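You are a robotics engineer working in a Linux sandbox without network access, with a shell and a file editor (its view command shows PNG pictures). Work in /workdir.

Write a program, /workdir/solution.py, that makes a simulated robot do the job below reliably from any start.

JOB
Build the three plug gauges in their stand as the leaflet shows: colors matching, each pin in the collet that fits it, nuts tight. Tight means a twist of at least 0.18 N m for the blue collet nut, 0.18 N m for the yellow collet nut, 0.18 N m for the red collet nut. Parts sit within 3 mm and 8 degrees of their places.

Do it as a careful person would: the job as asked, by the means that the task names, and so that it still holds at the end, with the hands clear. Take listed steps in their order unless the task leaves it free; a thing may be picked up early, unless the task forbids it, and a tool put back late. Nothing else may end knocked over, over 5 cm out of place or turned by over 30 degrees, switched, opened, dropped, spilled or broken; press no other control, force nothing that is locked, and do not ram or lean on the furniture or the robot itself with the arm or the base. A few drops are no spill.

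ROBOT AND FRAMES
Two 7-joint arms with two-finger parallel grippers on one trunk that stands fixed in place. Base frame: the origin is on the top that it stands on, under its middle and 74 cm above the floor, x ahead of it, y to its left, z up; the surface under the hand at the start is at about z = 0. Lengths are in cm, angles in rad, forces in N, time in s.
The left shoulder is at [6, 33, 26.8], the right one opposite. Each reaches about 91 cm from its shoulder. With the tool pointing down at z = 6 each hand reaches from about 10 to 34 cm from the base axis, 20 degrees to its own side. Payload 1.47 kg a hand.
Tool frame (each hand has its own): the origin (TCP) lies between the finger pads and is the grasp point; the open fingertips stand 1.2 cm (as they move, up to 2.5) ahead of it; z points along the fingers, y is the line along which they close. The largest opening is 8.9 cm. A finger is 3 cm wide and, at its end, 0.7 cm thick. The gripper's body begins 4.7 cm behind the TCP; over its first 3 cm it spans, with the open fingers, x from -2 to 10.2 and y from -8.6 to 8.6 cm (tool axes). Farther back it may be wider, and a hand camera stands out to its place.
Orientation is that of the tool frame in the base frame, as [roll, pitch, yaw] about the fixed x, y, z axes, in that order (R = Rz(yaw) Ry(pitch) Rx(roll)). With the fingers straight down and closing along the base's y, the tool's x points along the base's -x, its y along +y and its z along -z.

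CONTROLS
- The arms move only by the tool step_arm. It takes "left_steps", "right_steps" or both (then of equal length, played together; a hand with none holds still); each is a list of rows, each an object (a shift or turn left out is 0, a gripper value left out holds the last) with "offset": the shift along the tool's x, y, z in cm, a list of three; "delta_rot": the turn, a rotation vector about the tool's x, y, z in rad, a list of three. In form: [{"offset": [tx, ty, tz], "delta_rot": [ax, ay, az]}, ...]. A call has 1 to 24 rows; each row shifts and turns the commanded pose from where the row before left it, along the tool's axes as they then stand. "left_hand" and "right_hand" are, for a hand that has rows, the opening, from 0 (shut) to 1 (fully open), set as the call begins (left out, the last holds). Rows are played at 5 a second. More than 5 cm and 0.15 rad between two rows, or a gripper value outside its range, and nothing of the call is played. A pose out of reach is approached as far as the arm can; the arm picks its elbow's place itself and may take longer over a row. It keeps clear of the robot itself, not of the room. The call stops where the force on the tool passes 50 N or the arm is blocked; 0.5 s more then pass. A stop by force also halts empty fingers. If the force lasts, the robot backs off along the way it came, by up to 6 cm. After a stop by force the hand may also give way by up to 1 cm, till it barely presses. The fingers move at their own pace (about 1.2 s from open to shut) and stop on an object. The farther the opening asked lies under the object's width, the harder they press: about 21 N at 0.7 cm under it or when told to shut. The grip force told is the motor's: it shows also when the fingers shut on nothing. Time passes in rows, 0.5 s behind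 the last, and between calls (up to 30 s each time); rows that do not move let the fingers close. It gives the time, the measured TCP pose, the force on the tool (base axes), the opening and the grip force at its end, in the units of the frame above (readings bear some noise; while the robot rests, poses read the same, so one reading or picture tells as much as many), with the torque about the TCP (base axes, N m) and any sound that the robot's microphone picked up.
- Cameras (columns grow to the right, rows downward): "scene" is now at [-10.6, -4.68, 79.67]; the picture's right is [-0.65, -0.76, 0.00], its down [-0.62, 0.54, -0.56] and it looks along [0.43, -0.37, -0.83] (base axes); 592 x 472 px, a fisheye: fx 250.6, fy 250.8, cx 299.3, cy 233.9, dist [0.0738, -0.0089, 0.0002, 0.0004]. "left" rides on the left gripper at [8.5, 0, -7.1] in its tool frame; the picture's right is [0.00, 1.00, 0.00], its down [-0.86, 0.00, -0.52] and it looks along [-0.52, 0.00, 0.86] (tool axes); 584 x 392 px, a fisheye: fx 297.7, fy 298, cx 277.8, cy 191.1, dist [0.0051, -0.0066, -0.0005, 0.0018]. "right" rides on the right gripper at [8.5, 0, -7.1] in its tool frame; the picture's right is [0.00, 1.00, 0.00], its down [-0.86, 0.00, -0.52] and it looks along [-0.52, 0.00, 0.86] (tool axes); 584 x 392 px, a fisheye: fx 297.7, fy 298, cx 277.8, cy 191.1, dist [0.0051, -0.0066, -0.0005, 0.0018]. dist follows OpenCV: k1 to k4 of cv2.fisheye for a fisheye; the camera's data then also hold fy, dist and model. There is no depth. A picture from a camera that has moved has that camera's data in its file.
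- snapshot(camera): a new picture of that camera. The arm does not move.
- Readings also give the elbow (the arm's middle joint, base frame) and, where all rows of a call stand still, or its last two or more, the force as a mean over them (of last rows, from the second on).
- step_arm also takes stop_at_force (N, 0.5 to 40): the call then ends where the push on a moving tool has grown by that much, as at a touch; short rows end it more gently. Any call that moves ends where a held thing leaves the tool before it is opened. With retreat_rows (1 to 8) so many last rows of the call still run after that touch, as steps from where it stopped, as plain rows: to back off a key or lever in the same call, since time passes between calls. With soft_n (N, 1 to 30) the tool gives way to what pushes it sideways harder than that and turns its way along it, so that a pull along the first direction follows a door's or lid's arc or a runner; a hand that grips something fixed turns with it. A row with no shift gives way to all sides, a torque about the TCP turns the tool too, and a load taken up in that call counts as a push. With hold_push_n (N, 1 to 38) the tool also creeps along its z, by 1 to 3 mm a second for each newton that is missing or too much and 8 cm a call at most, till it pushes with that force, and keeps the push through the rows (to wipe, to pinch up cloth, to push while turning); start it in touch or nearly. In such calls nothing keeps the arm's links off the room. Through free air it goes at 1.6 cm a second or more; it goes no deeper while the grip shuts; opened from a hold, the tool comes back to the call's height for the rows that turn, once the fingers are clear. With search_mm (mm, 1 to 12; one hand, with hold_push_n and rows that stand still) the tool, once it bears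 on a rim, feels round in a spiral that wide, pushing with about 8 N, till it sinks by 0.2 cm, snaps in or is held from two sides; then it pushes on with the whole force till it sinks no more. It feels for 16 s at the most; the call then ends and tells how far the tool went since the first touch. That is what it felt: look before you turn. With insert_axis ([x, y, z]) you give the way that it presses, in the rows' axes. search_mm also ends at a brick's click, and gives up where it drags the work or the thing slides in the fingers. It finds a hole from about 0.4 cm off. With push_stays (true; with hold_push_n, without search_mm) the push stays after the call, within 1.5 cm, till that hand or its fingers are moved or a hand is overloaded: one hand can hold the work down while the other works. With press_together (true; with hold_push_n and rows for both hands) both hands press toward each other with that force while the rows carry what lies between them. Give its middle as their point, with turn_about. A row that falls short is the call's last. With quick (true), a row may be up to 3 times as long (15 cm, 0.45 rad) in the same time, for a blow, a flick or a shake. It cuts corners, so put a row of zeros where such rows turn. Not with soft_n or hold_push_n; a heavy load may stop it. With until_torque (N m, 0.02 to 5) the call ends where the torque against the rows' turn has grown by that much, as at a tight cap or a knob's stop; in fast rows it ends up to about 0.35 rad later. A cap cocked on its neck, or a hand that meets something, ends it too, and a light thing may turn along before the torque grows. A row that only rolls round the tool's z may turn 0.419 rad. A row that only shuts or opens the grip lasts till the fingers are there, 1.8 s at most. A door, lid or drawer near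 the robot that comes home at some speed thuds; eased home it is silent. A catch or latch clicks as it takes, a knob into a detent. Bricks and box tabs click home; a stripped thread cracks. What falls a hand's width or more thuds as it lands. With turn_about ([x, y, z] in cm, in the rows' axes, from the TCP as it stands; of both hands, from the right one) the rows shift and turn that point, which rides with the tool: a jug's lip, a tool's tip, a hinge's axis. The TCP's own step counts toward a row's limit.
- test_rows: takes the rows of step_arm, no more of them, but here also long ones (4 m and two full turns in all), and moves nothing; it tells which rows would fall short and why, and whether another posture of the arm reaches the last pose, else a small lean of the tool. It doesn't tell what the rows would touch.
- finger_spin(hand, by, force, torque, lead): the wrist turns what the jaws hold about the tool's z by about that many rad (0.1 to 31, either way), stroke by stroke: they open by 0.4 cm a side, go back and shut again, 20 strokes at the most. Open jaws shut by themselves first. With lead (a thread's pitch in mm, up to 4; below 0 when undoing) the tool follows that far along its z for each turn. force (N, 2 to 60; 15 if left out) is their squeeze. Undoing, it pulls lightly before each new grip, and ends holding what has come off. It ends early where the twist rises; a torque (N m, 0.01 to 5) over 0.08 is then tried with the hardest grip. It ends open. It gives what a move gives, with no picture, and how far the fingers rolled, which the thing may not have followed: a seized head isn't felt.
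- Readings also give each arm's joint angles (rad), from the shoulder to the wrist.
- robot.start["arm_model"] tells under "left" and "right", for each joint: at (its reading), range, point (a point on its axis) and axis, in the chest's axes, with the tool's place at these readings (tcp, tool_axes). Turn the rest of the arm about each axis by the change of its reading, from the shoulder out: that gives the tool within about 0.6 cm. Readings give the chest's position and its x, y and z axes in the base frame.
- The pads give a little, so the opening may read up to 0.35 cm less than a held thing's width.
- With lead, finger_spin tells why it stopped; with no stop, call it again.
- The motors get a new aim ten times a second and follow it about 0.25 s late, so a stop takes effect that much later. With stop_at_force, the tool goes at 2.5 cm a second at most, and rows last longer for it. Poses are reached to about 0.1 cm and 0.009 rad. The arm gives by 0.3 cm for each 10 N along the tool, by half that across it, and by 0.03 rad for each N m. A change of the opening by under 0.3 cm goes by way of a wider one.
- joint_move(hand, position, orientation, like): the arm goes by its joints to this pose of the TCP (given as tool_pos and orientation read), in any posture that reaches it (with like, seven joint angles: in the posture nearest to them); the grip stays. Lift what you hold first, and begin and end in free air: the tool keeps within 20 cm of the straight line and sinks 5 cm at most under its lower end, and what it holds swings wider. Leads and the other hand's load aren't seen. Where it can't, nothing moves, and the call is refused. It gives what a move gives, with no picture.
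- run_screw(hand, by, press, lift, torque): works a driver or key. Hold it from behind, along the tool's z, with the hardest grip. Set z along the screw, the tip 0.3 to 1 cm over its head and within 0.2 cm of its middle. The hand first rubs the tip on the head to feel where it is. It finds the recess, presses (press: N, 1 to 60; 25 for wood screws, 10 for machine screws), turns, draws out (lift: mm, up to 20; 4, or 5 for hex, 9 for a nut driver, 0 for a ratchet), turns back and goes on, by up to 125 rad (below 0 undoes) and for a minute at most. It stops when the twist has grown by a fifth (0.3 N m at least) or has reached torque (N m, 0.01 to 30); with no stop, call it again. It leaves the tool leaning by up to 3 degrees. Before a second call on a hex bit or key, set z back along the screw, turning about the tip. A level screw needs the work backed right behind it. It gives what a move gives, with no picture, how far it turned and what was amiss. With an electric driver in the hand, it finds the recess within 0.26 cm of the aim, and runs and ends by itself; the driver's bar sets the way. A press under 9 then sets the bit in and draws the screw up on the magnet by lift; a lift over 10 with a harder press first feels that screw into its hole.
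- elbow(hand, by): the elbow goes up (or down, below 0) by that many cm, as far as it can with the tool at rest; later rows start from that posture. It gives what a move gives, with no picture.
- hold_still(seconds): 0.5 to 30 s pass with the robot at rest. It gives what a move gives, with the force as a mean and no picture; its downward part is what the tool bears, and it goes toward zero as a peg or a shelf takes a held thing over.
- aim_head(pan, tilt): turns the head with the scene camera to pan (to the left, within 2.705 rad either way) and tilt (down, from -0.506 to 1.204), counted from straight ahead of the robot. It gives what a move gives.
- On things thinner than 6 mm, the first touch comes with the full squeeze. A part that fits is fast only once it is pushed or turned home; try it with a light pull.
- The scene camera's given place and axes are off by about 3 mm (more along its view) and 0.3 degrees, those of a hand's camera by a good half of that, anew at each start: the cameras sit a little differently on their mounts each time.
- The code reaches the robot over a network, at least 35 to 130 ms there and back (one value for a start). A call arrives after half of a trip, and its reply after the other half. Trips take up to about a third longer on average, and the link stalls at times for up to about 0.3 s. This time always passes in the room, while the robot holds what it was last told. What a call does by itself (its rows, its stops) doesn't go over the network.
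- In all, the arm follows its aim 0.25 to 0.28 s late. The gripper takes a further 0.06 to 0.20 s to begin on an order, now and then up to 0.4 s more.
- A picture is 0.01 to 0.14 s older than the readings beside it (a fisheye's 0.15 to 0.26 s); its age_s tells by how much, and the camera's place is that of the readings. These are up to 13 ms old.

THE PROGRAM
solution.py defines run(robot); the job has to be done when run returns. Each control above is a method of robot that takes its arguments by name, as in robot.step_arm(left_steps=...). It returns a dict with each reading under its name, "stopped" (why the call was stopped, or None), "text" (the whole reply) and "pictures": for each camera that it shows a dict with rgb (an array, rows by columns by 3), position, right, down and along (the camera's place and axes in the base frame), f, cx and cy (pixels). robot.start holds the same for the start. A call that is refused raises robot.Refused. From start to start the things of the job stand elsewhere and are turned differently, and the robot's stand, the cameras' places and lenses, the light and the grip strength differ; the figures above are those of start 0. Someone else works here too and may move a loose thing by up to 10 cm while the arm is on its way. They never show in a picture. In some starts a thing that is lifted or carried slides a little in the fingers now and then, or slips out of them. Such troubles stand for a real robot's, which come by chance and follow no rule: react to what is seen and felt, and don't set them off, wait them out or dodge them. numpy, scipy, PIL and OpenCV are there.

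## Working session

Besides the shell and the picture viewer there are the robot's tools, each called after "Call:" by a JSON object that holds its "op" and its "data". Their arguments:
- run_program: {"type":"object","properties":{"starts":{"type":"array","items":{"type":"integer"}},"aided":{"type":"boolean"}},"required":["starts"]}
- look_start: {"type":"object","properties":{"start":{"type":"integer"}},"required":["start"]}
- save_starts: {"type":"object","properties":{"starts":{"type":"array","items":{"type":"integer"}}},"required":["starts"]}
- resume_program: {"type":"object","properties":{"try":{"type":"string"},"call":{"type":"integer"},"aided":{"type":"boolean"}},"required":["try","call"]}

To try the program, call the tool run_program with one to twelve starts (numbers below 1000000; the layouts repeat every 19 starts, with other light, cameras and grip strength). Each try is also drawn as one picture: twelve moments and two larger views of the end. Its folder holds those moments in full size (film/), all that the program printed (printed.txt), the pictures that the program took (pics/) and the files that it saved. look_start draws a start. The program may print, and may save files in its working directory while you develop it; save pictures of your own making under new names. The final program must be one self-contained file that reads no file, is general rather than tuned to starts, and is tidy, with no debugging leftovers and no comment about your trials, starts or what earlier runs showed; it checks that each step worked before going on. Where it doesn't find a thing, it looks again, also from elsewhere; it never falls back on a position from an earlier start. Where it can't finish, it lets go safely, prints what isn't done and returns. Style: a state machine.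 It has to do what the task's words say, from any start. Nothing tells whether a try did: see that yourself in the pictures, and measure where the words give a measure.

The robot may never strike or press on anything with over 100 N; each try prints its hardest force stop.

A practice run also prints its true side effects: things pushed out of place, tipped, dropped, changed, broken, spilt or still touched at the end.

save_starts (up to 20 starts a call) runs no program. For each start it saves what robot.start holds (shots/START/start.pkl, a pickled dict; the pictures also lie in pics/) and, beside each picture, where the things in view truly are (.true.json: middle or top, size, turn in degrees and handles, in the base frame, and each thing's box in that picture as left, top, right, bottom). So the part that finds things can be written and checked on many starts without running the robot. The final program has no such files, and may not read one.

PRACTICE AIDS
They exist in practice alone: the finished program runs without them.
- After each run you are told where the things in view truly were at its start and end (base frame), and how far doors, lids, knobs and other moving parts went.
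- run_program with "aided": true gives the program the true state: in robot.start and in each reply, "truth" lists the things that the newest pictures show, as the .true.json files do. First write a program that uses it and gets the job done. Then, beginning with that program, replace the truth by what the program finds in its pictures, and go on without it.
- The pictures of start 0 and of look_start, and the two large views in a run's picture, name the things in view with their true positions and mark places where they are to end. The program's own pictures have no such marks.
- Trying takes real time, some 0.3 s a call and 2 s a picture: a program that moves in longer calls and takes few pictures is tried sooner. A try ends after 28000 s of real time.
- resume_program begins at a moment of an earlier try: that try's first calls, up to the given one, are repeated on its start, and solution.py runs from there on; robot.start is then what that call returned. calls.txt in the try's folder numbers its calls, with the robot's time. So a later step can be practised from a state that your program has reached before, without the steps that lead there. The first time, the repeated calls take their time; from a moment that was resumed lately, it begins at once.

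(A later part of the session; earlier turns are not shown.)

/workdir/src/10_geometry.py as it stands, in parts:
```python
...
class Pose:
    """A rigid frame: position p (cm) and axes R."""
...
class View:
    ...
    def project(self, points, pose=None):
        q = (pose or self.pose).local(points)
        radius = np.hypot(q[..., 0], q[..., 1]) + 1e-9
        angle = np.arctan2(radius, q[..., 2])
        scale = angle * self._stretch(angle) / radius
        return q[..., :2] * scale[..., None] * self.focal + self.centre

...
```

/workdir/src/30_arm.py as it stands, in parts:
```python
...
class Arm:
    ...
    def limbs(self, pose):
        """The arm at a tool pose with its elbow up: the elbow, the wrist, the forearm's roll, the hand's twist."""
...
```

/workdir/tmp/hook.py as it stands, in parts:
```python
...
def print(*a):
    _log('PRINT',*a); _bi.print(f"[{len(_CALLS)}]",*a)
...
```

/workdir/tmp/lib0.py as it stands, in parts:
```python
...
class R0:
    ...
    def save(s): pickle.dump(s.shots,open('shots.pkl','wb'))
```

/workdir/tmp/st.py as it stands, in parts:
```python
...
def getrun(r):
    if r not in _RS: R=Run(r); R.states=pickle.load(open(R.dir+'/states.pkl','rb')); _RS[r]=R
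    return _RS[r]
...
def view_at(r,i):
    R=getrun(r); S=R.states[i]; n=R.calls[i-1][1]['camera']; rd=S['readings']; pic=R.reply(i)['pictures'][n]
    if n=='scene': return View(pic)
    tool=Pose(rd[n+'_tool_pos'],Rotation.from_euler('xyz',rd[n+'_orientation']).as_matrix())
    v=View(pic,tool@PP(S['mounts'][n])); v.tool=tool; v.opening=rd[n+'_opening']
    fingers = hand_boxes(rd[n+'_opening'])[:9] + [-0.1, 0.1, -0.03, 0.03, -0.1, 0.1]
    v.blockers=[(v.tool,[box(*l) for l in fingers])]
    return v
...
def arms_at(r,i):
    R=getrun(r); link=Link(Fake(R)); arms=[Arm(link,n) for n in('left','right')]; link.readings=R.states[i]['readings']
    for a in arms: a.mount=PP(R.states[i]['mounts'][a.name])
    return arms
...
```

Call:
{"op": "run_program", "data": {"starts": [112,113,114,115,116,117,118,121,125,128,133,134], "aided": true}}

```text
start 112: the program ran to its end; ended at 998 s after 573 calls; force stops 0; side effects: none; picture: runs/023_start112/film.png
truly, at the start (base frame, cm): blue gauge handle middle [12.1, 12.1, 4.1], turned 34.0 degrees; blue collet middle [40.7, -9.8, 1.5], turned -113.0 degrees; thin gauge pin middle [34.5, -43.6, 3.7], turned -53.0 degrees; yellow gauge handle middle [39.0, 3.3, 4.1], turned -153.0 degrees; yellow collet middle [18.1, 7.8, 1.5], turned -153.0 degrees; medium gauge pin middle [29.1, -36.4, 3.7], turned -53.0 degrees; red gauge handle middle [12.0, -5.4, 4.1], turned -167.0 degrees; red collet middle [28.5, 4.9, 1.5], turned 83.0 degrees; thick gauge pin middle [31.8, -40.0, 3.7], turned -53.0 degrees; blue collet nut middle [35.7, -18.1, 1.2], turned 161.0 degrees; yellow collet nut middle [16.3, -14.9, 1.2], turned 31.0 degrees; red collet nut middle [39.6, -2.9, 1.2], turned 109.0 degrees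; mug middle [62.5, 30.0, 4.8], turned 50.0 degrees; leaflet middle [59.6, -10.6, 13.3], turned -92.0 degrees; pin block middle [31.8, -40.0, 1.3], turned -53.0 degrees
truly, at the end (base frame, cm): blue gauge handle middle [26.5, -7.0, 5.3], turned 29.0 degrees; blue collet middle [26.6, -7.0, 8.8], turned -121.0 degrees; thin gauge pin middle [26.6, -7.0, 10.4], turned -18.0 degrees; yellow gauge handle middle [26.5, -15.0, 5.3], turned -92.0 degrees; medium gauge pin middle [26.5, -15.0, 10.4], turned -16.0 degrees; red gauge handle middle [26.5, -23.0, 5.3], turned -89.0 degrees; red collet middle [26.5, -23.0, 8.8], turned -89.0 degrees; thick gauge pin middle [26.5, -23.0, 10.4], turned -59.0 degrees; blue collet nut middle [26.5, -7.0, 9.5], turned -173.0 degrees; yellow collet nut middle [26.5, -15.0, 9.5], turned -128.0 degrees; red collet nut middle [26.5, -23.0, 9.5], turned 54.0 degrees; pin block middle [31.8, -40.0, 1.3], turned -53.0 degrees
[226] insert (yellow collet): it has slipped in the fingers
[229] carry (yellow collet): it has slipped in the fingers
[232] carry (yellow collet): it has slipped in the fingers
[573] All three gauges are built and their nuts are tight.
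[573] t 997.5 cpu 45

start 113: the program ran to its end; ended at 935 s after 506 calls; force stops 0; side effects: none; picture: runs/023_start113/film.png
truly, at the start (base frame, cm): blue gauge handle middle [34.9, -1.0, 4.1], turned -143.0 degrees; blue collet middle [44.7, 2.5, 1.5], turned 111.0 degrees; thin gauge pin middle [40.0, -25.3, 3.7], turned -88.0 degrees; yellow gauge handle middle [44.0, 35.1, 4.1], turned -69.0 degrees; yellow collet middle [19.7, 33.4, 1.5], turned -13.0 degrees; medium gauge pin middle [39.8, -16.3, 3.7], turned -88.0 degrees; red gauge handle middle [32.5, 33.4, 4.1], turned -64.0 degrees; red collet middle [39.3, 33.3, 1.5], turned -15.0 degrees; thick gauge pin middle [39.9, -20.8, 3.7], turned -88.0 degrees; blue collet nut middle [20.3, -29.0, 1.2], turned -43.0 degrees; yellow collet nut middle [32.4, -12.5, 1.2], turned 71.0 degrees; red collet nut middle [38.2, -8.4, 1.2], turned -71.0 degrees; leaflet middle [59.8, 2.2, 13.3], turned -96.0 degrees; pin block middle [39.9, -20.8, 1.3], turned -88.0 degrees; calculator middle [61.5, -37.0, 1.0], turned -104.0 degrees; mug middle [62.5, 50.0, 4.8], turned 50.0 degrees
truly, at the end (base frame, cm): blue gauge handle middle [26.5, 13.0, 5.3], turned -151.0 degrees; blue collet middle [26.5, 13.0, 8.8], turned -90.0 degrees; thin gauge pin middle [26.5, 13.0, 10.4], turned 162.0 degrees; yellow gauge handle middle [26.5, 5.0, 5.3], turned -150.0 degrees; medium gauge pin middle [26.5, 5.0, 10.4], turned -15.0 degrees; red gauge handle middle [26.5, -3.0, 5.3], turned -151.0 degrees; thick gauge pin middle [26.5, -3.0, 10.4], turned 86.0 degrees; blue collet nut middle [26.5, 13.0, 9.5], turned -132.0 degrees; yellow collet nut middle [26.5, 5.0, 9.5], turned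 14.0 degrees; red collet nut middle [26.5, -3.0, 9.5], turned -83.0 degrees; pin block middle [39.8, -20.8, 1.3], turned -88.0 degrees; mug middle [62.5, 50.0, 4.8], turned 50.0 degrees
[506] All three gauges are built and their nuts are tight.
[506] t 935.2 cpu 49

start 114: the program ran to its end; ended at 910 s after 485 calls; force stops 0; side effects: none; picture: runs/023_start114/film.png
truly, at the start (base frame, cm): blue gauge handle middle [37.7, -26.2, 4.1], turned -108.0 degrees; blue collet middle [33.5, -15.5, 1.5], turned -8.0 degrees; thin gauge pin middle [40.5, -58.3, 3.7], turned -70.0 degrees; yellow gauge handle middle [31.7, 20.6, 4.1], turned 147.0 degrees; yellow collet middle [27.3, 4.1, 1.5], turned 16.0 degrees; medium gauge pin middle [37.4, -49.9, 3.7], turned -70.0 degrees; red gauge handle middle [14.9, -21.6, 4.1], turned -127.0 degrees; red collet middle [38.1, -17.8, 1.5], turned 43.0 degrees; thick gauge pin middle [38.9, -54.1, 3.7], turned -70.0 degrees; blue collet nut middle [35.2, -41.2, 1.2], turned 55.0 degrees; yellow collet nut middle [7.8, -46.3, 1.2], turned 36.0 degrees; red collet nut middle [34.9, -34.8, 1.2], turned -89.0 degrees; pin block middle [38.9, -54.1, 1.3], turned -70.0 degrees; leaflet middle [59.1, -29.4, 13.3], turned -93.0 degrees; mug middle [62.5, 20.0, 4.8], turned 50.0 degrees
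truly, at the end (base frame, cm): blue gauge handle middle [26.5, -17.0, 5.3], turned -90.0 degrees; blue collet middle [26.5, -17.0, 8.8], turned 0.0 degrees; thin gauge pin middle [26.5, -17.0, 10.4], turned -11.0 degrees; yellow gauge handle middle [26.5, -25.0, 5.3], turned 29.0 degrees; medium gauge pin middle [26.5, -25.0, 10.4], turned -18.0 degrees; red gauge handle middle [26.5, -33.0, 5.3], turned 89.0 degrees; thick gauge pin middle [26.5, -33.0, 10.4], turned -73.0 degrees; blue collet nut middle [26.5, -17.0, 9.5], turned 50.0 degrees; yellow collet nut middle [26.5, -25.0, 9.5], turned 137.0 degrees; red collet nut middle [26.5, -33.0, 9.5], turned -133.0 degrees; pin block middle [38.9, -54.1, 1.3], turned -70.0 degrees; leaflet middle [59.1, -29.4, 13.3], turned -93.0 degrees
[485] All three gauges are built and their nuts are tight.
[485] t 910.4 cpu 47

start 115: the program ran to its end; ended at 1103 s after 694 calls; force stops 0; side effects: none; picture: runs/023_start115/film.png
truly, at the start (base frame, cm): blue gauge handle middle [9.9, 10.7, 4.1], turned 55.0 degrees; blue collet middle [1.4, 17.9, 1.5], turned 40.0 degrees; thin gauge pin middle [24.9, -31.7, 3.7], turned -97.0 degrees; yellow gauge handle middle [17.1, -19.9, 4.1], turned -120.0 degrees; yellow collet middle [20.6, -1.0, 1.5], turned 165.0 degrees; medium gauge pin middle [25.9, -22.8, 3.7], turned -97.0 degrees; red gauge handle middle [0.8, 9.6, 4.1], turned -45.0 degrees; red collet middle [26.4, 18.1, 1.5], turned 94.0 degrees; thick gauge pin middle [25.4, -27.2, 3.7], turned -97.0 degrees; blue collet nut middle [9.6, -0.7, 1.2], turned 171.0 degrees; yellow collet nut middle [29.2, -8.3, 1.2], turned 29.0 degrees; red collet nut middle [17.3, -30.1,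 1.2], turned -91.0 degrees; leaflet middle [46.0, 6.3, 13.3], turned -91.0 degrees; pin block middle [25.4, -27.2, 1.3], turned -97.0 degrees; calculator middle [51.5, -42.0, 1.0], turned -104.0 degrees
truly, at the end (base frame, cm): blue gauge handle middle [16.5, 8.0, 5.3], turned 30.0 degrees; blue collet middle [16.5, 8.0, 8.8], turned -179.0 degrees; thin gauge pin middle [16.5, 8.0, 10.4], turned 15.0 degrees; yellow gauge handle middle [16.5, 0.0, 5.3], turned -150.0 degrees; yellow collet middle [16.5, 0.0, 8.8], turned -15.0 degrees; medium gauge pin middle [16.5, 0.0, 10.4], turned -14.0 degrees; red gauge handle middle [16.5, -8.0, 5.3], turned -151.0 degrees; red collet middle [16.5, -8.0, 8.8], turned -91.0 degrees; thick gauge pin middle [16.5, -8.1, 10.4], turned 91.0 degrees; blue collet nut middle [16.5, 8.0, 9.5], turned -180.0 degrees; yellow collet nut middle [16.5, 0.0, 9.5], turned 6.0 degrees; red collet nut middle [16.5, -8.0, 9.5], turned -144.0 degrees; mug middle [52.5, 45.0, 4.8], turned 50.0 degrees; pin block middle [25.3, -27.3, 1.3], turned -97.0 degrees; calculator middle [51.5, -42.0, 1.0], turned -104.0 degrees
[694] All three gauges are built and their nuts are tight.
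[694] t 1103.0 cpu 112

start 116: the program ran to its end; ended at 2240 s after 1331 calls; force stops 0; side effects: none; picture: runs/023_start116/film.png
truly, at the start (base frame, cm): blue gauge handle middle [48.9, 20.4, 4.1], turned 36.0 degrees; blue collet middle [31.4, 18.3, 1.5], turned 4.0 degrees; thin gauge pin middle [32.3, -49.8, 3.7], turned -79.0 degrees; yellow gauge handle middle [14.1, 2.9, 4.1], turned 58.0 degrees; yellow collet middle [40.2, 3.6, 1.5], turned 128.0 degrees; medium gauge pin middle [30.6, -41.0, 3.7], turned -79.0 degrees; red gauge handle middle [25.2, 13.7, 4.1], turned 52.0 degrees; red collet middle [32.4, -11.6, 1.5], turned 115.0 degrees; thick gauge pin middle [31.5, -45.4, 3.7], turned -79.0 degrees; blue collet nut middle [19.5, -9.5, 1.2], turned 82.0 degrees; yellow collet nut middle [19.6, -35.2, 1.2], turned -7.0 degrees; red collet nut middle [38.8, -22.0, 1.2], turned 168.0 degrees; leaflet middle [57.3, -19.9, 13.3], turned -78.0 degrees; mug middle [62.5, 30.0, 4.8], turned 50.0 degrees
truly, at the end (base frame, cm): blue gauge handle middle [26.5, -7.0, 5.3], turned 149.0 degrees; blue collet middle [26.5, -7.0, 8.8], turned -1.0 degrees; thin gauge pin middle [26.5, -7.0, 10.4], turned -16.0 degrees; yellow gauge handle middle [26.5, -15.0, 5.3], turned -90.0 degrees; yellow collet middle [26.5, -15.0, 8.9], turned -67.0 degrees; medium gauge pin middle [28.7, -19.8, 1.7], turned -142.0 degrees; red gauge handle middle [26.5, -23.0, 5.3], turned -32.0 degrees; red collet middle [26.5, -23.0, 8.8], turned 117.0 degrees; thick gauge pin middle [26.5, -23.0, 10.4], turned -78.0 degrees; blue collet nut middle [26.5, -7.0, 9.5], turned -116.0 degrees; yellow collet nut middle [19.6, -35.2, 1.2],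 turned -7.0 degrees; red collet nut middle [26.5, -23.0, 9.5], turned -171.0 degrees; pin block middle [31.5, -45.5, 1.3], turned -79.0 degrees; leaflet middle [57.3, -19.9, 13.3], turned -78.0 degrees
[336] insert (yellow pin): it has slipped in the fingers
[614] examine (yellow pin): it is nowhere to be seen
[888] examine (yellow pin): it is nowhere to be seen
[1151] examine (yellow pin): it is nowhere to be seen
[1331] Not done: the yellow pin is not in its place; the yellow nut is not in its place
[1331] t 2239.9 cpu 193

start 117: the program ran to its end; ended at 1446 s after 879 calls; force stops 0; side effects: none; picture: runs/023_start117/film.png
truly, at the start (base frame, cm): blue gauge handle middle [34.4, 17.9, 4.1], turned -10.0 degrees; blue collet middle [28.7, 5.1, 1.5], turned -25.0 degrees; thin gauge pin middle [27.6, -29.0, 3.7], turned -125.0 degrees; yellow gauge handle middle [31.0, -1.4, 4.1], turned -98.0 degrees; yellow collet middle [35.6, 26.8, 1.5], turned -64.0 degrees; medium gauge pin middle [32.8, -21.6, 3.7], turned -125.0 degrees; red gauge handle middle [2.5, 8.2, 4.1], turned -116.0 degrees; red collet middle [27.4, 33.3, 1.5], turned 97.0 degrees; thick gauge pin middle [30.2, -25.3, 3.7], turned -125.0 degrees; blue collet nut middle [34.1, 5.5, 1.2], turned 141.0 degrees; yellow collet nut middle [1.4, -16.0, 1.2], turned -103.0 degrees; red collet nut middle [30.0, -11.2, 1.2], turned -135.0 degrees; leaflet middle [55.4, -11.7, 13.3], turned -88.0 degrees; pin block middle [30.2, -25.3, 1.3], turned -125.0 degrees; mug middle [57.5, 40.0, 4.8], turned 50.0 degrees
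truly, at the end (base frame, cm): blue gauge handle middle [21.5, 3.0, 5.3], turned -30.0 degrees; blue collet middle [21.5, 3.0, 8.8], turned -119.0 degrees; thin gauge pin middle [21.5, 3.0, 10.4], turned 19.0 degrees; yellow gauge handle middle [21.5, -5.0, 5.3], turned 150.0 degrees; medium gauge pin middle [21.5, -5.0, 10.4], turned 14.0 degrees; red gauge handle middle [21.5, -13.0, 5.3], turned -31.0 degrees; thick gauge pin middle [21.5, -12.9, 10.4], turned -121.0 degrees; blue collet nut middle [21.5, 3.0, 9.5], turned 169.0 degrees; yellow collet nut middle [21.5, -5.0, 9.5], turned -102.0 degrees; red collet nut middle [21.5, -13.0, 9.5], turned 57.0 degrees; pin block middle [30.2, -25.2, 1.3], turned -125.0 degrees; mug middle [57.5, 40.0, 4.8], turned 50.0 degrees; calculator middle [56.5, -47.0, 1.0], turned -104.0 degrees
[181] carry (red handle): the right arm did not get there (stopped in row 19 (right hand): the held thing left the tool; the commanded pose is now the measured one)
[265] carry (blue collet): the right arm did not get there (stopped in row 8 (right hand): the held thing left the tool; the commanded pose is now the measured one)
[401] carry (red collet): the left arm did not get there (stopped in row 21 (left hand): the held thing left the tool; the commanded pose is now the measured one)
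[458] set_down (red collet): the right arm did not get there (out of reach)
[488] set_down (red collet): the right arm did not get there (stopped in row 12 (right hand): the arm was blocked (forearm on something outside); the commanded pose is now the measured one)
[879] All three gauges are built and their nuts are tight.
[879] t 1446.2 cpu 179

start 118: the program ran to its end; ended at 927 s after 520 calls; force stops 0; side effects: none; picture: runs/023_start118/film.png
truly, at the start (base frame, cm): blue gauge handle middle [35.3, -1.3, 4.1], turned -97.0 degrees; blue collet middle [45.0, 4.8, 1.5], turned -169.0 degrees; thin gauge pin middle [36.8, -30.5, 3.7], turned -59.0 degrees; yellow gauge handle middle [11.8, 3.3, 4.1], turned -163.0 degrees; yellow collet middle [24.7, 24.1, 1.5], turned 96.0 degrees; medium gauge pin middle [32.1, -22.8, 3.7], turned -59.0 degrees; red gauge handle middle [45.5, 10.0, 4.1], turned 35.0 degrees; red collet middle [46.4, 23.9, 1.5], turned -161.0 degrees; thick gauge pin middle [34.5, -26.6, 3.7], turned -59.0 degrees; blue collet nut middle [13.6, -4.2, 1.2], turned 123.0 degrees; yellow collet nut middle [11.0, -14.5, 1.2], turned 147.0 degrees; red collet nut middle [12.6, -24.8, 1.2], turned -50.0 degrees; pin block middle [34.5, -26.6, 1.3], turned -59.0 degrees; leaflet middle [60.9, 6.3, 13.3], turned -91.0 degrees
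truly, at the end (base frame, cm): blue gauge handle middle [26.5, 13.0, 5.3], turned -90.0 degrees; blue collet middle [26.5, 13.0, 8.8], turned -14.0 degrees; thin gauge pin middle [26.5, 13.0, 10.4], turned 3.0 degrees; yellow gauge handle middle [26.5, 5.0, 5.3], turned 89.0 degrees; medium gauge pin middle [26.5, 5.0, 10.4], turned -16.0 degrees; red gauge handle middle [26.5, -3.0, 5.3], turned 89.0 degrees; red collet middle [26.5, -3.0, 8.8], turned -31.0 degrees; thick gauge pin middle [26.5, -3.0, 10.4], turned -60.0 degrees; blue collet nut middle [26.5, 13.0, 9.5], turned -91.0 degrees; yellow collet nut middle [26.5, 5.0, 9.5], turned -110.0 degrees; red collet nut middle [26.5, -3.0, 9.5], turned -139.0 degrees; pin block middle [34.4, -26.6, 1.3], turned -59.0 degrees; mug middle [62.5, 50.0, 4.8], turned 50.0 degrees
[520] All three gauges are built and their nuts are tight.
[520] t 926.8 cpu 46

start 121: the program ran to its end; ended at 959 s after 520 calls; force stops 0; side effects: none; picture: runs/023_start121/film.png
truly, at the start (base frame, cm): blue gauge handle middle [19.6, 26.5, 4.1], turned -155.0 degrees; blue collet middle [20.3, 4.3, 1.5], turned -145.0 degrees; thin gauge pin middle [43.3, -23.3, 3.7], turned -79.0 degrees; yellow gauge handle middle [16.3, -0.3, 4.1], turned -14.0 degrees; yellow collet middle [35.7, 12.6, 1.5], turned 50.0 degrees; medium gauge pin middle [41.5, -14.4, 3.7], turned -79.0 degrees; red gauge handle middle [27.9, 26.3, 4.1], turned -144.0 degrees; red collet middle [43.9, 4.9, 1.5], turned 10.0 degrees; thick gauge pin middle [42.4, -18.8, 3.7], turned -79.0 degrees; blue collet nut middle [31.9, -24.7, 1.2], turned 124.0 degrees; yellow collet nut middle [13.2, -7.1, 1.2], turned 22.0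 degrees; red collet nut middle [42.5, -5.6, 1.2], turned 57.0 degrees; pin block middle [42.4, -18.8, 1.3], turned -79.0 degrees; leaflet middle [59.8, 2.1, 13.3], turned -90.0 degrees; mug middle [62.5, 40.0, 4.8], turned 50.0 degrees
truly, at the end (base frame, cm): blue gauge handle middle [26.5, 3.0, 5.3], turned -150.0 degrees; blue collet middle [26.5, 3.0, 8.8], turned -150.0 degrees; thin gauge pin middle [26.5, 3.0, 10.4], turned 165.0 degrees; yellow gauge handle middle [26.5, -5.0, 5.3], turned -30.0 degrees; yellow collet middle [26.5, -5.0, 8.8], turned 60.0 degrees; medium gauge pin middle [26.5, -5.0, 10.4], turned -11.0 degrees; red gauge handle middle [26.5, -13.0, 5.3], turned 150.0 degrees; red collet middle [26.5, -13.0, 8.8], turned 164.0 degrees; thick gauge pin middle [26.6, -13.0, 10.4], turned -78.0 degrees; blue collet nut middle [26.5, 3.0, 9.5], turned -117.0 degrees; yellow collet nut middle [26.5, -5.0, 9.5], turned 164.0 degrees; red collet nut middle [26.5, -13.0, 9.5], turned 44.0 degrees; pin block middle [42.3, -18.8, 1.3], turned -79.0 degrees; mug middle [62.5, 40.0, 4.8], turned 50.0 degrees
[520] All three gauges are built and their nuts are tight.
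[520] t 958.7 cpu 64

start 125: the program ran to its end; ended at 942 s after 539 calls; force stops 0; side effects: none; picture: runs/023_start125/film.png
truly, at the start (base frame, cm): blue gauge handle middle [34.9, 43.6, 4.1], turned 96.0 degrees; blue collet middle [44.2, 18.7, 1.5], turned 100.0 degrees; thin gauge pin middle [27.1, -24.6, 3.7], turned -101.0 degrees; yellow gauge handle middle [38.2, 4.5, 4.1], turned -144.0 degrees; yellow collet middle [13.4, 7.7, 1.5], turned -79.0 degrees; medium gauge pin middle [28.8, -15.7, 3.7], turned -101.0 degrees; red gauge handle middle [15.4, 13.1, 4.1], turned 167.0 degrees; red collet middle [13.0, 42.9, 1.5], turned 10.0 degrees; thick gauge pin middle [28.0, -20.2, 3.7], turned -101.0 degrees; blue collet nut middle [34.9, -36.3, 1.2], turned -146.0 degrees; yellow collet nut middle [34.0, -4.7, 1.2], turned -112.0 degrees; red collet nut middle [36.1, 11.1, 1.2], turned -72.0 degrees; leaflet middle [59.5, 14.2, 13.3], turned -85.0 degrees; pin block middle [28.0, -20.2, 1.3], turned -101.0 degrees; mug middle [62.5, 50.0, 4.8], turned 50.0 degrees
truly, at the end (base frame, cm): blue gauge handle middle [26.5, 13.0, 5.3], turned 89.0 degrees; blue collet middle [26.5, 13.0, 8.8], turned -120.0 degrees; thin gauge pin middle [26.5, 13.0, 10.4], turned 15.0 degrees; yellow gauge handle middle [26.5, 5.0, 5.3], turned -90.0 degrees; yellow collet middle [26.5, 5.0, 8.8], turned -84.0 degrees; medium gauge pin middle [26.5, 5.0, 10.4], turned 14.0 degrees; red gauge handle middle [26.5, -3.0, 5.3], turned 150.0 degrees; red collet middle [26.5, -3.0, 8.8], turned 150.0 degrees; thick gauge pin middle [26.4, -3.0, 10.4], turned 105.0 degrees; blue collet nut middle [26.5, 13.0, 9.5], turned -126.0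 degrees; yellow collet nut middle [26.5, 5.0, 9.5], turned -81.0 degrees; red collet nut middle [26.5, -3.0, 9.5], turned -123.0 degrees; pin block middle [27.8, -20.3, 1.3], turned -101.0 degrees; mug middle [62.5, 50.0, 4.8], turned 50.0 degrees
[539] All three gauges are built and their nuts are tight.
[539] t 941.9 cpu 42

start 128: the program ran to its end; ended at 1085 s after 590 calls; force stops 0; side effects: none; picture: runs/023_start128/film.png
truly, at the start (base frame, cm): blue gauge handle middle [27.3, 16.7, 4.1], turned -55.0 degrees; blue collet middle [19.2, 37.4, 1.5], turned -135.0 degrees; thin gauge pin middle [26.5, -25.2, 3.7], turned -83.0 degrees; yellow gauge handle middle [8.6, 10.4, 4.1], turned 112.0 degrees; yellow collet middle [36.8, 32.6, 1.5], turned -73.0 degrees; medium gauge pin middle [25.4, -16.3, 3.7], turned -83.0 degrees; red gauge handle middle [34.4, 18.1, 4.1], turned 100.0 degrees; red collet middle [22.2, 50.8, 1.5], turned 130.0 degrees; thick gauge pin middle [26.0, -20.8, 3.7], turned -83.0 degrees; blue collet nut middle [21.8, 10.2, 1.2], turned 134.0 degrees; yellow collet nut middle [28.2, 7.0, 1.2], turned 31.0 degrees; red collet nut middle [14.9, -24.1, 1.2], turned 163.0 degrees; leaflet middle [48.6, 5.7, 13.3], turned -90.0 degrees; mug middle [52.5, 55.0, 4.8], turned 50.0 degrees; pin block middle [26.0, -20.8, 1.3], turned -83.0 degrees
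truly, at the end (base frame, cm): blue gauge handle middle [16.5, 18.0, 5.3], turned -30.0 degrees; blue collet middle [16.5, 18.0, 8.8], turned -150.0 degrees; thin gauge pin middle [16.5, 18.0, 10.4], turned 166.0 degrees; yellow gauge handle middle [16.5, 10.0, 5.3], turned 91.0 degrees; medium gauge pin middle [16.5, 10.0, 10.4], turned 169.0 degrees; red gauge handle middle [16.5, 2.0, 5.3], turned 89.0 degrees; thick gauge pin middle [16.5, 2.0, 10.4], turned -60.0 degrees; blue collet nut middle [16.5, 18.0, 9.5], turned 144.0 degrees; yellow collet nut middle [16.5, 10.0, 9.5], turned 145.0 degrees; red collet nut middle [16.5, 2.0, 9.5], turned 51.0 degrees; mug middle [52.5, 55.0, 4.8], turned 50.0 degrees; pin block middle [26.0, -20.8, 1.3], turned -83.0 degrees; calculator middle [51.5, -32.0, 1.0], turned -104.0 degrees
[590] All three gauges are built and their nuts are tight.
[590] t 1085.4 cpu 58

start 133: the program ran to its end; ended at 910 s after 519 calls; force stops 0; side effects: none; picture: runs/023_start133/film.png
truly, at the start (base frame, cm): blue gauge handle middle [37.7, -26.2, 4.1], turned -108.0 degrees; blue collet middle [33.5, -15.5, 1.5], turned -8.0 degrees; thin gauge pin middle [40.5, -58.3, 3.7], turned -70.0 degrees; yellow gauge handle middle [31.7, 20.6, 4.1], turned 147.0 degrees; yellow collet middle [27.3, 4.1, 1.5], turned 16.0 degrees; medium gauge pin middle [37.4, -49.9, 3.7], turned -70.0 degrees; red gauge handle middle [14.9, -21.6, 4.1], turned -127.0 degrees; red collet middle [38.1, -17.8, 1.5], turned 43.0 degrees; thick gauge pin middle [38.9, -54.1, 3.7], turned -70.0 degrees; blue collet nut middle [35.3, -41.2, 1.2], turned 55.0 degrees; yellow collet nut middle [7.8, -46.3, 1.2], turned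 36.0 degrees; red collet nut middle [34.9, -34.8, 1.2], turned -89.0 degrees; leaflet middle [59.1, -29.4, 13.3], turned -93.0 degrees; mug middle [62.5, 20.0, 4.8], turned 50.0 degrees; pin block middle [38.9, -54.1, 1.3], turned -70.0 degrees
truly, at the end (base frame, cm): blue gauge handle middle [26.5, -17.0, 5.3], turned -91.0 degrees; blue collet middle [26.6, -17.0, 8.8], turned -1.0 degrees; thin gauge pin middle [26.6, -17.0, 10.4], turned -17.0 degrees; yellow gauge handle middle [26.5, -25.0, 5.3], turned -151.0 degrees; medium gauge pin middle [26.5, -25.0, 10.4], turned -17.0 degrees; red gauge handle middle [26.5, -33.0, 5.3], turned 90.0 degrees; red collet middle [26.5, -33.0, 8.8], turned 43.0 degrees; thick gauge pin middle [26.6, -33.0, 10.4], turned -76.0 degrees; blue collet nut middle [26.5, -17.0, 9.5], turned 123.0 degrees; yellow collet nut middle [26.5, -25.0, 9.5], turned 136.0 degrees; red collet nut middle [26.5, -33.0, 9.5], turned -64.0 degrees; pin block middle [38.9, -54.0, 1.3], turned -70.0 degrees; leaflet middle [59.1, -29.4, 13.3], turned -93.0 degrees
[519] All three gauges are built and their nuts are tight.
[519] t 909.9 cpu 47

start 134: the program ran to its end; ended at 1113 s after 667 calls; force stops 0; side effects: none; picture: runs/023_start134/film.png
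truly, at the start (base frame, cm): blue gauge handle middle [9.9, 10.7, 4.1], turned 55.0 degrees; blue collet middle [1.4, 17.9, 1.5], turned 40.0 degrees; thin gauge pin middle [24.9, -31.7, 3.7], turned -97.0 degrees; yellow gauge handle middle [17.1, -19.9, 4.1], turned -120.0 degrees; yellow collet middle [20.6, -1.0, 1.5], turned 165.0 degrees; medium gauge pin middle [25.9, -22.8, 3.7], turned -97.0 degrees; red gauge handle middle [0.8, 9.6, 4.1], turned -45.0 degrees; red collet middle [26.4, 18.1, 1.5], turned 94.0 degrees; thick gauge pin middle [25.4, -27.2, 3.7], turned -97.0 degrees; blue collet nut middle [9.6, -0.7, 1.2], turned 171.0 degrees; yellow collet nut middle [29.2, -8.3, 1.2], turned 29.0 degrees; red collet nut middle [17.3, -30.1, 1.2], turned -91.0 degrees; leaflet middle [46.0, 6.3, 13.3], turned -91.0 degrees; pin block middle [25.4, -27.2, 1.3], turned -97.0 degrees; mug middle [52.5, 45.0, 4.8], turned 50.0 degrees; calculator middle [51.5, -42.0, 1.0], turned -104.0 degrees
truly, at the end (base frame, cm): blue gauge handle middle [16.5, 8.0, 5.3], turned 30.0 degrees; blue collet middle [16.5, 8.0, 8.8], turned -180.0 degrees; thin gauge pin middle [16.5, 8.0, 10.4], turned 15.0 degrees; yellow gauge handle middle [16.5, 0.0, 5.3], turned 91.0 degrees; medium gauge pin middle [16.5, 0.0, 10.4], turned 164.0 degrees; red gauge handle middle [16.5, -8.0, 5.3], turned 151.0 degrees; thick gauge pin middle [16.4, -8.1, 10.4], turned 90.0 degrees; blue collet nut middle [16.5, 8.0, 9.5], turned 116.0 degrees; yellow collet nut middle [16.5, 0.0, 9.5], turned 11.0 degrees; red collet nut middle [16.5, -8.0, 9.5], turned 86.0 degrees; mug middle [52.5, 45.0, 4.8], turned 50.0 degrees; pin block middle [25.3, -27.3, 1.3], turned -96.0 degrees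; calculator middle [51.5, -42.0, 1.0], turned -104.0 degrees
[667] All three gauges are built and their nuts are tight.
[667] t 1113.4 cpu 108
```

```bash
cd /workdir; cat tmp/lg.sh; tmp/lg.sh 023_start116 318 420 | cut -c1-220 | head -90
```

```text
#!/bin/sh
# lg.sh RUN from to
f=$(ls -d /workdir/runs/*$1 | tail -1)/log.txt
awk -v a=$2 -v b=$3 '{n=substr($1,2)+0; if(n>=a&&n<=b) print}' $f | sed -e "s/'position.*'like[^}]*//" -e 's/\([0-9]\.[0-9][0-9][0-9]\)[0-9]*/\1/g' -e 's/; the commanded.*//' -e 's/hand would fall short//' -e 's/the force on the tool changed by as much as was asked/TOUCH/' | grep -v "fit rated\|find_parts\|aim_head\|hold_still\|joint_move\|_hand.: 1.0\|find_block\|step_arm {} .*stops so" | cut -c1-${W:-170}
[319]    step_arm {'right_hand': 0.314} [30.23, -41.02, 19.23] F [-0.3, 0.7, -1.3] o 2.82 0.0  
[319]    plan right [ 30.63 -41.03   7.4 ] yaw 2.02 lean 0.00 hold [0.  0.  6.9] 0.00 cpu 0.4
[321]    true [30.6, -41.0, 3.7] -79.0 tilt 0 
[324]    true [30.6, -41.0, 3.7] -79.0 tilt 0 
[324] GRASP yellow pin right t=436.8
[327]    step_arm {'stop_at_force': 6} [30.57, -41.01, 7.46] F [0.0, -0.5, 0.1] o 2.82 0.1  
[328]    step_arm {'right_hand': 0.0} [30.56, -41.01, 7.43] F [-0.2, -0.5, 0.0] o 1.03 28.4  
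[330] CARRY yellow pin right t=445.7
[332]    true [30.7, -41.1, 7.0] -79.0 tilt 0 heldoff [ 0.   -0.04  0.04]
[332]    hold [-0.01 -0.03  6.95] lean 0.003 [0.8  0.8  0.77 0.77 0.77 0.76 0.78 0.77]
[334]    SOUND ['heard: thud']
[334]    step_arm {} [26.44, -14.94, 18.81] F [-0.5, 0.5, 0.5] o 0.02 22.5  {'heard': 'thud'}
[334] INSERT yellow pin right t=451.2
[335]    step_arm {} [26.44, -14.97, 18.81] F [-0.1, 0.2, 0.2] o 0.02 22.4 stopped in row 1 (right hand): the held thing left the tool
[336]    true [27.1, -19.9, 4.2] 3.0 tilt 29 heldoff [ 0.7   4.96 10.87]
[336] PRINT insert (yellow pin): it has slipped in the fingers
[336] RECOVER yellow pin right t=452.0
[337] SURVEY yellow pin right t=453.3
[395] EXAMINE yellow pin right t=534.7
[397]    step_arm {'right_hand': 0.674} [31.39, -15.09, 17.03] F [-0.1, -0.3, 0.6] o 5.96 0.2  
[399]    true [27.1, -19.9, 4.2] 3.0 tilt 29 
[401]    step_arm {'right_hand': 0.674} [22.11, -12.44, 16.83] F [0.2, 0.4, -0.2] o 5.96 0.0  
[403]    true [27.1, -19.9, 4.2] 3.0 tilt 29 
[405]    step_arm {'right_hand': 0.674} [25.54, -18.3, 16.99] F [-0.6, -0.9, 0.1] o 5.96 0.0  
[406]    step_arm {'right_hand': 0.674} [26.58, -19.92, 17.05] F [0.1, 0.2, -0.4] o 5.96 0.1  
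[408]    true [27.1, -19.9, 4.2] 3.0 tilt 29 
[408]    best in_gauge [0.02 0.   0.01] sup 0.33
[408]    in_gauge None None
[408]    find_pin False None
[410]    step_arm {'right_hand': 0.674} [35.54, -41.13, 17.0] F [-0.5, -0.5, -0.3] o 5.96 0.1  
[412]    true [27.1, -19.9, 4.2] 3.0 tilt 29 
[414]    step_arm {'right_hand': 0.674} [26.27, -43.43, 16.89] F [-0.4, -0.4, -0.1] o 5.96 0.2  
[416]    true [27.1, -19.9, 4.2] 3.0 tilt 29 
[418]    step_arm {'right_hand': 0.674} [29.51, -37.96, 16.99] F [0.4, -0.3, -0.1] o 5.96 0.1  
[419]    step_arm {'right_hand': 0.674} [30.67, -36.03, 16.92] F [-0.1, 0.6, 1.0] o 5.96 0.0  
```

```bash
cd /workdir && tmp/lg.sh 023_start117 395 520 | grep -v "   fit\|find_parts" | cut -c1-260 | head -80
```

```text
[395]    step_arm {'left_hand': 0.0} [27.32, 33.31, 3.7] F [0.0, 0.1, -0.1] o 2.09 19.9  
[397] CARRY red collet left t=544.8
[399]    true [27.4, 33.3, 4.8] 97.0 tilt 0 heldoff [ 0.   -0.03 -0.01]
[399]    hold [-0.01 -0.03  3.7 ] lean -0.012 [0.78 0.78 0.48 0.26 0.18 0.12 0.14 0.14]
[401]    step_arm {} [24.01, 7.36, 15.96] F [-1.0, -0.6, 0.0] o 0.0 15.6 stopped in row 21 (left hand): the held thing left the tool
[401] PRINT carry (red collet): the left arm did not get there (stopped in row 21 (left hand): the held thing left the tool
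[401] RECOVER red collet left t=551.0
[402] SURVEY red collet left t=552.6
[408]    MOVED red collet [27.4, 33.3, 4.8] [24.5, 15.3, 1.5] -105.0 180
[424] EXAMINE red collet left t=578.8
[426]    step_arm {'left_hand': 0.674} [29.52, 15.19, 16.9] F [0.0, 0.3, -0.2] o 5.98 0.1  
[428]    true [24.5, 15.3, 1.5] -105.0 tilt 180 
[430]    step_arm {'left_hand': 0.674} [19.92, 15.47, 16.95] F [0.1, -0.1, 0.0] o 5.98 0.1  
[431]    step_arm {'left_hand': 0.674} [19.64, 15.48, 17.01] F [-0.5, 0.1, 0.2] o 5.98 0.1  
[433]    true [24.5, 15.3, 1.5] -105.0 tilt 180 
[435]    step_arm {'left_hand': 0.674} [24.57, 10.49, 16.96] F [0.3, 0.3, 0.0] o 5.98 0.0  
[437]    true [24.5, 15.3, 1.5] -105.0 tilt 180 
[437]    identify True [24.52 15.29  1.44] yaw -2 tilt 180
[437] APPROACH red collet left t=599.9
[441]    step_arm {'right_hand': 0.434} [24.06, 12.44, 14.96] F [0.0, 0.0, 0.3] o 3.83 0.1  
[442]    step_arm {'right_hand': 0.434} [23.77, 15.41, 14.45] F [-0.2, 0.0, -0.3] o 3.83 0.1  
[442]    plan right [23.52 15.32  2.68] yaw -0.03 lean 0.00 hold [1.   0.   0.19] -3.14 cpu 20.8
[444]    true [24.5, 15.3, 1.5] -105.0 tilt 180 
[444]    refine 0.779 [24.59 15.3   1.44] yaw -2 tilt 180
[447]    true [24.5, 15.3, 1.5] -105.0 tilt 180 
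[447]    refine 0.774 [24.57 15.31  1.44] yaw -2 tilt 180
[447] GRASP red collet right t=637.1
[449]    step_arm {'stop_at_force': 6} [23.58, 15.36, 2.69] F [0.1, -0.4, 0.6] o 3.83 0.0  
[450]    step_arm {'right_hand': 0.0} [23.57, 15.35, 2.68] F [-0.4, 0.3, -0.3] o 2.03 19.6  
[452] CARRY red collet right t=645.2
[454]    true [24.5, 15.4, 4.8] -105.0 tilt 180 heldoff [ 0.06  0.03 -0.08]
[454]    hold [ 1.03 -0.02  0.25] lean 3.136 [0.75 0.75 0.21 0.22 0.2  0.13 0.18 0.18]
[454] SET_DOWN red collet right t=646.2
[455]    test right : row 5, 6, 7 (row 5: the arm would meet the other arm; short by 0.0 cm and 0.489 rad; no clear posture
[458] PRINT set_down (red collet): the right arm did not get there (out of reach)
[458] RECOVER red collet right t=674.4
[459] CARRY red collet right t=675.8
[461]    true [29.8, 17.9, 8.0] 89.0 tilt 115 heldoff [ 0.05  0.01 -0.01]
[461]    hold [ 1.16 -0.02  0.27] lean 3.080 [0.5  0.18 0.32 0.11 0.45 0.09 0.45 0.07]
[461] SET_DOWN red collet right t=676.7
[462]    test right : row 2, 3, 4, 5, 6, 7 (row 2: the arm would meet the robot's body; short by 0.0 cm and 1.117 rad; anot
[463]    test right : row 2, 3 (row 2: the arm would meet the robot's body; short by 4.3 cm and 0.052 rad; another posture 
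[464]    test right : row 2, 3, 4, 5, 6, 7 (row 2: the arm would meet the robot's body; short by 0.0 cm and 1.117 rad; anot
[465]    test right : row 2, 3 (row 2: the arm would meet the robot's body; short by 4.3 cm and 0.052 rad; another posture 
[466]    test right : row 1, 2, 3, 4, 5, 6, 7 (row 1: the arm would meet the robot's body; short by 10.6 cm and 0.0 rad; an
[467]    test right : row 1, 2, 3, 4, 5 (row 1: the arm would meet the robot's body; short by 10.6 cm and 0.0 rad; another 
[468]    test right : row 1, 2, 3, 4, 5, 6, 7 (row 1: the arm would meet the robot's body; short by 20.6 cm and 0.0 rad; an
[469]    test right : row 1, 2, 3, 4, 5 (row 1: the arm would meet the robot's body; short by 20.6 cm and 0.0 rad; another 
[470]    test right : row 2, 3, 4, 5, 6, 7, 8 (row 2: the arm would meet the robot's body; short by 0.0 cm and 1.117 rad; a
[471]    test right : row 1, 4, 5, 6 (row 1: the arm would meet the robot's body; short by 1.0 cm and 0.0 rad; another post
[472]    test right : row 2, 3, 4, 5, 6, 7, 8 (row 2: the arm would meet the robot's body; short by 0.0 cm and 1.117 rad; a
[473]    test right : row 1, 4, 5, 6 (row 1: the arm would meet the robot's body; short by 1.0 cm and 0.0 rad; another post
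[474]    test right : row 1, 2, 3, 4, 5, 6, 7, 8 (row 1: the arm would meet the robot's body; short by 10.6 cm and 0.0 rad;
[475]    test right : row 1, 2, 4, 5, 6 (row 1: the arm would meet the robot's body; short by 10.6 cm and 0.0 rad; another 
[476]    test right : row 1, 2, 3, 4, 5, 6, 7, 8 (row 1: the arm would meet the robot's body; short by 20.6 cm and 0.0 rad;
[477]    test right : row 1, 2, 4, 5, 6 (row 1: the arm would meet the robot's body; short by 20.6 cm and 0.0 rad; another 
[478]    test right : row 2, 3, 4, 5, 6, 7, 8, 9 (row 2: the arm would meet the robot's body; short by 0.0 cm and 1.117 rad
[479]    test right : row 2, 3, 4, 5 (row 2: the arm would meet the robot's body; short by 3.7 cm and 0.017 rad; another po
[480]    test right : row 2, 3, 4, 5, 6, 7, 8, 9 (row 2: the arm would meet the robot's body; short by 0.0 cm and 1.117 rad
[481]    test right : row 2, 3, 4, 5 (row 2: the arm would meet the robot's body; short by 3.7 cm and 0.017 rad; another po
[482]    test right : row 1, 2, 3, 4, 5, 6, 7, 8, 9 (row 1: the arm would meet the robot's body; short by 10.6 cm and 0.0 r
[483]    test right : row 1, 2, 3, 4, 5, 6, 7 (row 1: the arm would meet the robot's body; short by 10.6 cm and 0.0 rad; an
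[484]    test right : row 1, 2, 3, 4, 5, 6, 7, 8, 9 (row 1: the arm would meet the robot's body; short by 20.6 cm and 0.0 r
[485]    test right : row 1, 2, 3, 4, 5, 6, 7 (row 1: the arm would meet the robot's body; short by 20.6 cm and 0.0 rad; an
[486]    test right : row 2, 3, 4, 5, 6, 7 (row 2: the arm would meet the robot's body; short by 0.0 cm and 1.117 rad; anot
[488]    step_arm {} [24.46, 24.6, 8.6] F [-0.2, 0.2, 0.3] o 2.03 20.0 stopped in row 12 (right hand): the arm was blocked (forearm on something outside)
[488] PRINT set_down (red collet): the right arm did not get there (stopped in row 12 (right hand): the arm was blocked (forearm on something outside)
[488] RECOVER red collet right t=708.0
[489]    step_arm {} [24.51, 24.67, 11.98] F [0.5, -0.2, -0.5] o 2.03 20.0  {'hardest press of base, trunk or arm so far': '48 N'}
[489] SET_DOWN red collet right t=709.4
[491]    step_arm {} [37.32, 17.99, 7.22] F [0.3, 0.1, -0.2] o 2.03 20.0  {'hardest press of base, trunk or arm so far': '48 N'}
[492]    step_arm {} [37.31, 17.99, 6.17] F [0.1, 0.0, 0.1] o 2.03 20.2  {'hardest press of base, trunk or arm so far': '48 N'}
[493]    step_arm {'stop_at_force': 3} [37.16, 18.06, 2.88] F [0.0, -0.4, 0.1] o 2.03 19.7  {'hardest press of base, trunk or arm so far': '48 N'}
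[494]    step_arm {'right_hand': 0.430} [37.19, 18.05, 2.89] F [0.0, -0.4, -0.3] o 3.75 0.0  {'hardest press of base, trunk or arm so far': '48 N'}
[495]    step_arm {} [37.19, 18.05, 2.89] F [-0.5, 0.2, -0.6] o 3.75 0.1  {'hardest press of base, trunk or arm so far': '48 N'}
[496]    step_arm {} [37.25, 17.97, 5.73] F [-0.3, -0.4, 0.7] o 3.75 0.1  {'hardest press of base, trunk or arm so far': '48 N'}
[497]    step_arm {} [37.24, 17.92, 8.59] F [0.5, 0.1, 0.5] o 3.75 0.0  {'hardest press of base, trunk or arm so far': '48 N'}
[497] EXAMINE red collet right t=749.7
[499]    step_arm {} [33.16, -20.4, 19.87] F [0.3, 0.6, 0.2] o 3.75 0.0  {'hardest press of base, trunk or arm so far': '48 N'}
[500]    step_arm {} [30.77, -43.62, 35.93] F [-0.1, 0.1, 0.4] o 3.75 0.0  {'hardest press of base, trunk or arm so far': '48 N'}
```

```bash
cd /workdir && cat > tmp/t79.py <<'EOF'
exec(open('/workdir/tmp/st.py').read())
from PIL import Image
ims=[]
for i in (336,399,403,408):
    v=view_at('023_start116',i); c=v.project(np.array([[27.1,-19.9,4.2]]))[0].astype(int)
    im=np.pad(v.rgb,((100,100),(100,100),(0,0)))[c[1]:c[1]+200,c[0]:c[0]+200]; ims.append(cv2.resize(im.astype(np.uint8),(340,340),interpolation=cv2.INTER_CUBIC))
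Image.fromarray(np.hstack(ims)).save('/workdir/tmp/a.png')
R=getrun('023_start117'); np.set_printoptions(precision=2,suppress=True,linewidth=200)
for i in (452,456,457,458,459,487,488,489,490,491):
    c=R.calls[i-1]
    if c[0]=='step_arm':
        r=c[2]; P=Pose(r['right_tool_pos'],Rotation.from_euler('xyz',r['right_orientation']).as_matrix()); arm=arms_at('023_start117',461)[1]
        print(i,len(c[1]['right_steps']),P.p,np.degrees([P.yaw,P.lean]).round(),'elbow',r['right_elbow'],'model',arm.limbs(P)[0].round(),'wrist',arm.limbs(P)[1].round(),np.round(r['right_joint angles'],2))
print(R.calls[457][2]['text'][:700]); print(R.calls[487][2]['text'][:300])
EOF
python3 tmp/t79.py; ls runs/023_start117/film
```

```text
452 7 [23.58 15.4   6.02] [-2.  0.] elbow [17.02, -20.22, 51.14] model [ 11. -18.  52.] wrist [21.  8. 31.] [ 0.7   0.45  0.55  2.04 -0.34  0.74 -1.65]
457 24 [29.07 17.83  7.04] [-173.   64.] elbow [12.12, -5.25, 36.16] model [  8. -13.  49.] wrist [10. 11. 23.] [ 1.27  1.1   0.46  1.56  1.45 -1.44 -0.63]
458 2 [29.17 17.88  7.06] [-175.   64.] elbow [12.03, -4.99, 35.19] model [  8. -13.  48.] wrist [10. 12. 23.] [ 1.28  1.13  0.46  1.5   1.47 -1.46 -0.64]
459 4 [29.11 17.9   9.43] [-175.   64.] elbow [10.66, -5.35, 37.45] model [  8. -14.  50.] wrist [10. 11. 25.] [ 1.34  1.04  0.38  1.52  1.56 -1.41 -0.66]
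488 18 [24.46 24.6   8.6 ] [-112.   64.] elbow [16.35, -11.99, 45.03] model [ 11. -17.  51.] wrist [18.  7. 26.] [ 1.04  0.74  0.32  2.29  0.21 -1.02 -0.27]
489 4 [24.51 24.67 11.98] [-112.   64.] elbow [15.49, -13.98, 47.64] model [ 10. -19.  53.] wrist [18.  7. 30.] [ 1.03  0.63  0.34  2.33  0.24 -0.95 -0.27]
491 24 [37.32 17.99  7.22] [180.  44.] elbow [-3.83, -8.95, 41.69] model [ 13. -15.  49.] wrist [23. 11. 28.] [ 2.14  0.95 -1.05  1.99  0.08  0.39  1.34]
t: 674.4
left_tool_pos: [30.68, 43.49, 36.2]
left_orientation: [-3.142, -0.445, -1.64]
left_ft_force: [0.9, -0.1, 0.5]
left_ft_torque: [-0.02, 0.01, 0.02]
left_opening: 5.98
left_finger_force: 0.1
left_joint angles: [-0.101, -0.553, -0.436, 2.131, 0.161, 1.747, -2.084]
left_elbow: [-5.38, 34.01, 54.18]
right_tool_pos: [29.17, 17.88, 7.06]
right_orientation: [3.096, -1.122, 0.124]
right_ft_force: [1.2, -0.1, 0.2]
right_ft_torque: [0.03, 0.02, 0.01]
right_opening: 2.03
right_finger_force: 19.9
right_joint angles: [1.283, 1.129, 0.457, 1.499, 1.473, -1.461, -0.639]
right_elbow: [12.03, -4.99, 35.19]
right hand out of reach, approached as far as the arm can: row 1 (row 1: the arm would meet the 
t: 708.0
left_tool_pos: [30.68, 43.49, 36.19]
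left_orientation: [-3.142, -0.445, -1.64]
left_ft_force: [0.2, 0.4, 0.4]
left_ft_torque: [0.01, 0.0, 0.0]
left_opening: 5.98
left_finger_force: 0.1
left_joint angles: [-0.101, -0.553, -0.436, 2.131, 0.161, 1.747, -2.084]
left_elbow: [-5.38, 34.01, 54.18]
00_0s.png
01_42s.png
02_96s.png
03_135s.png
04_195s.png
05_300s.png
06_438s.png
07_668s.png
08_787s.png
09_930s.png
10_1190s.png
11_1446s.png
```

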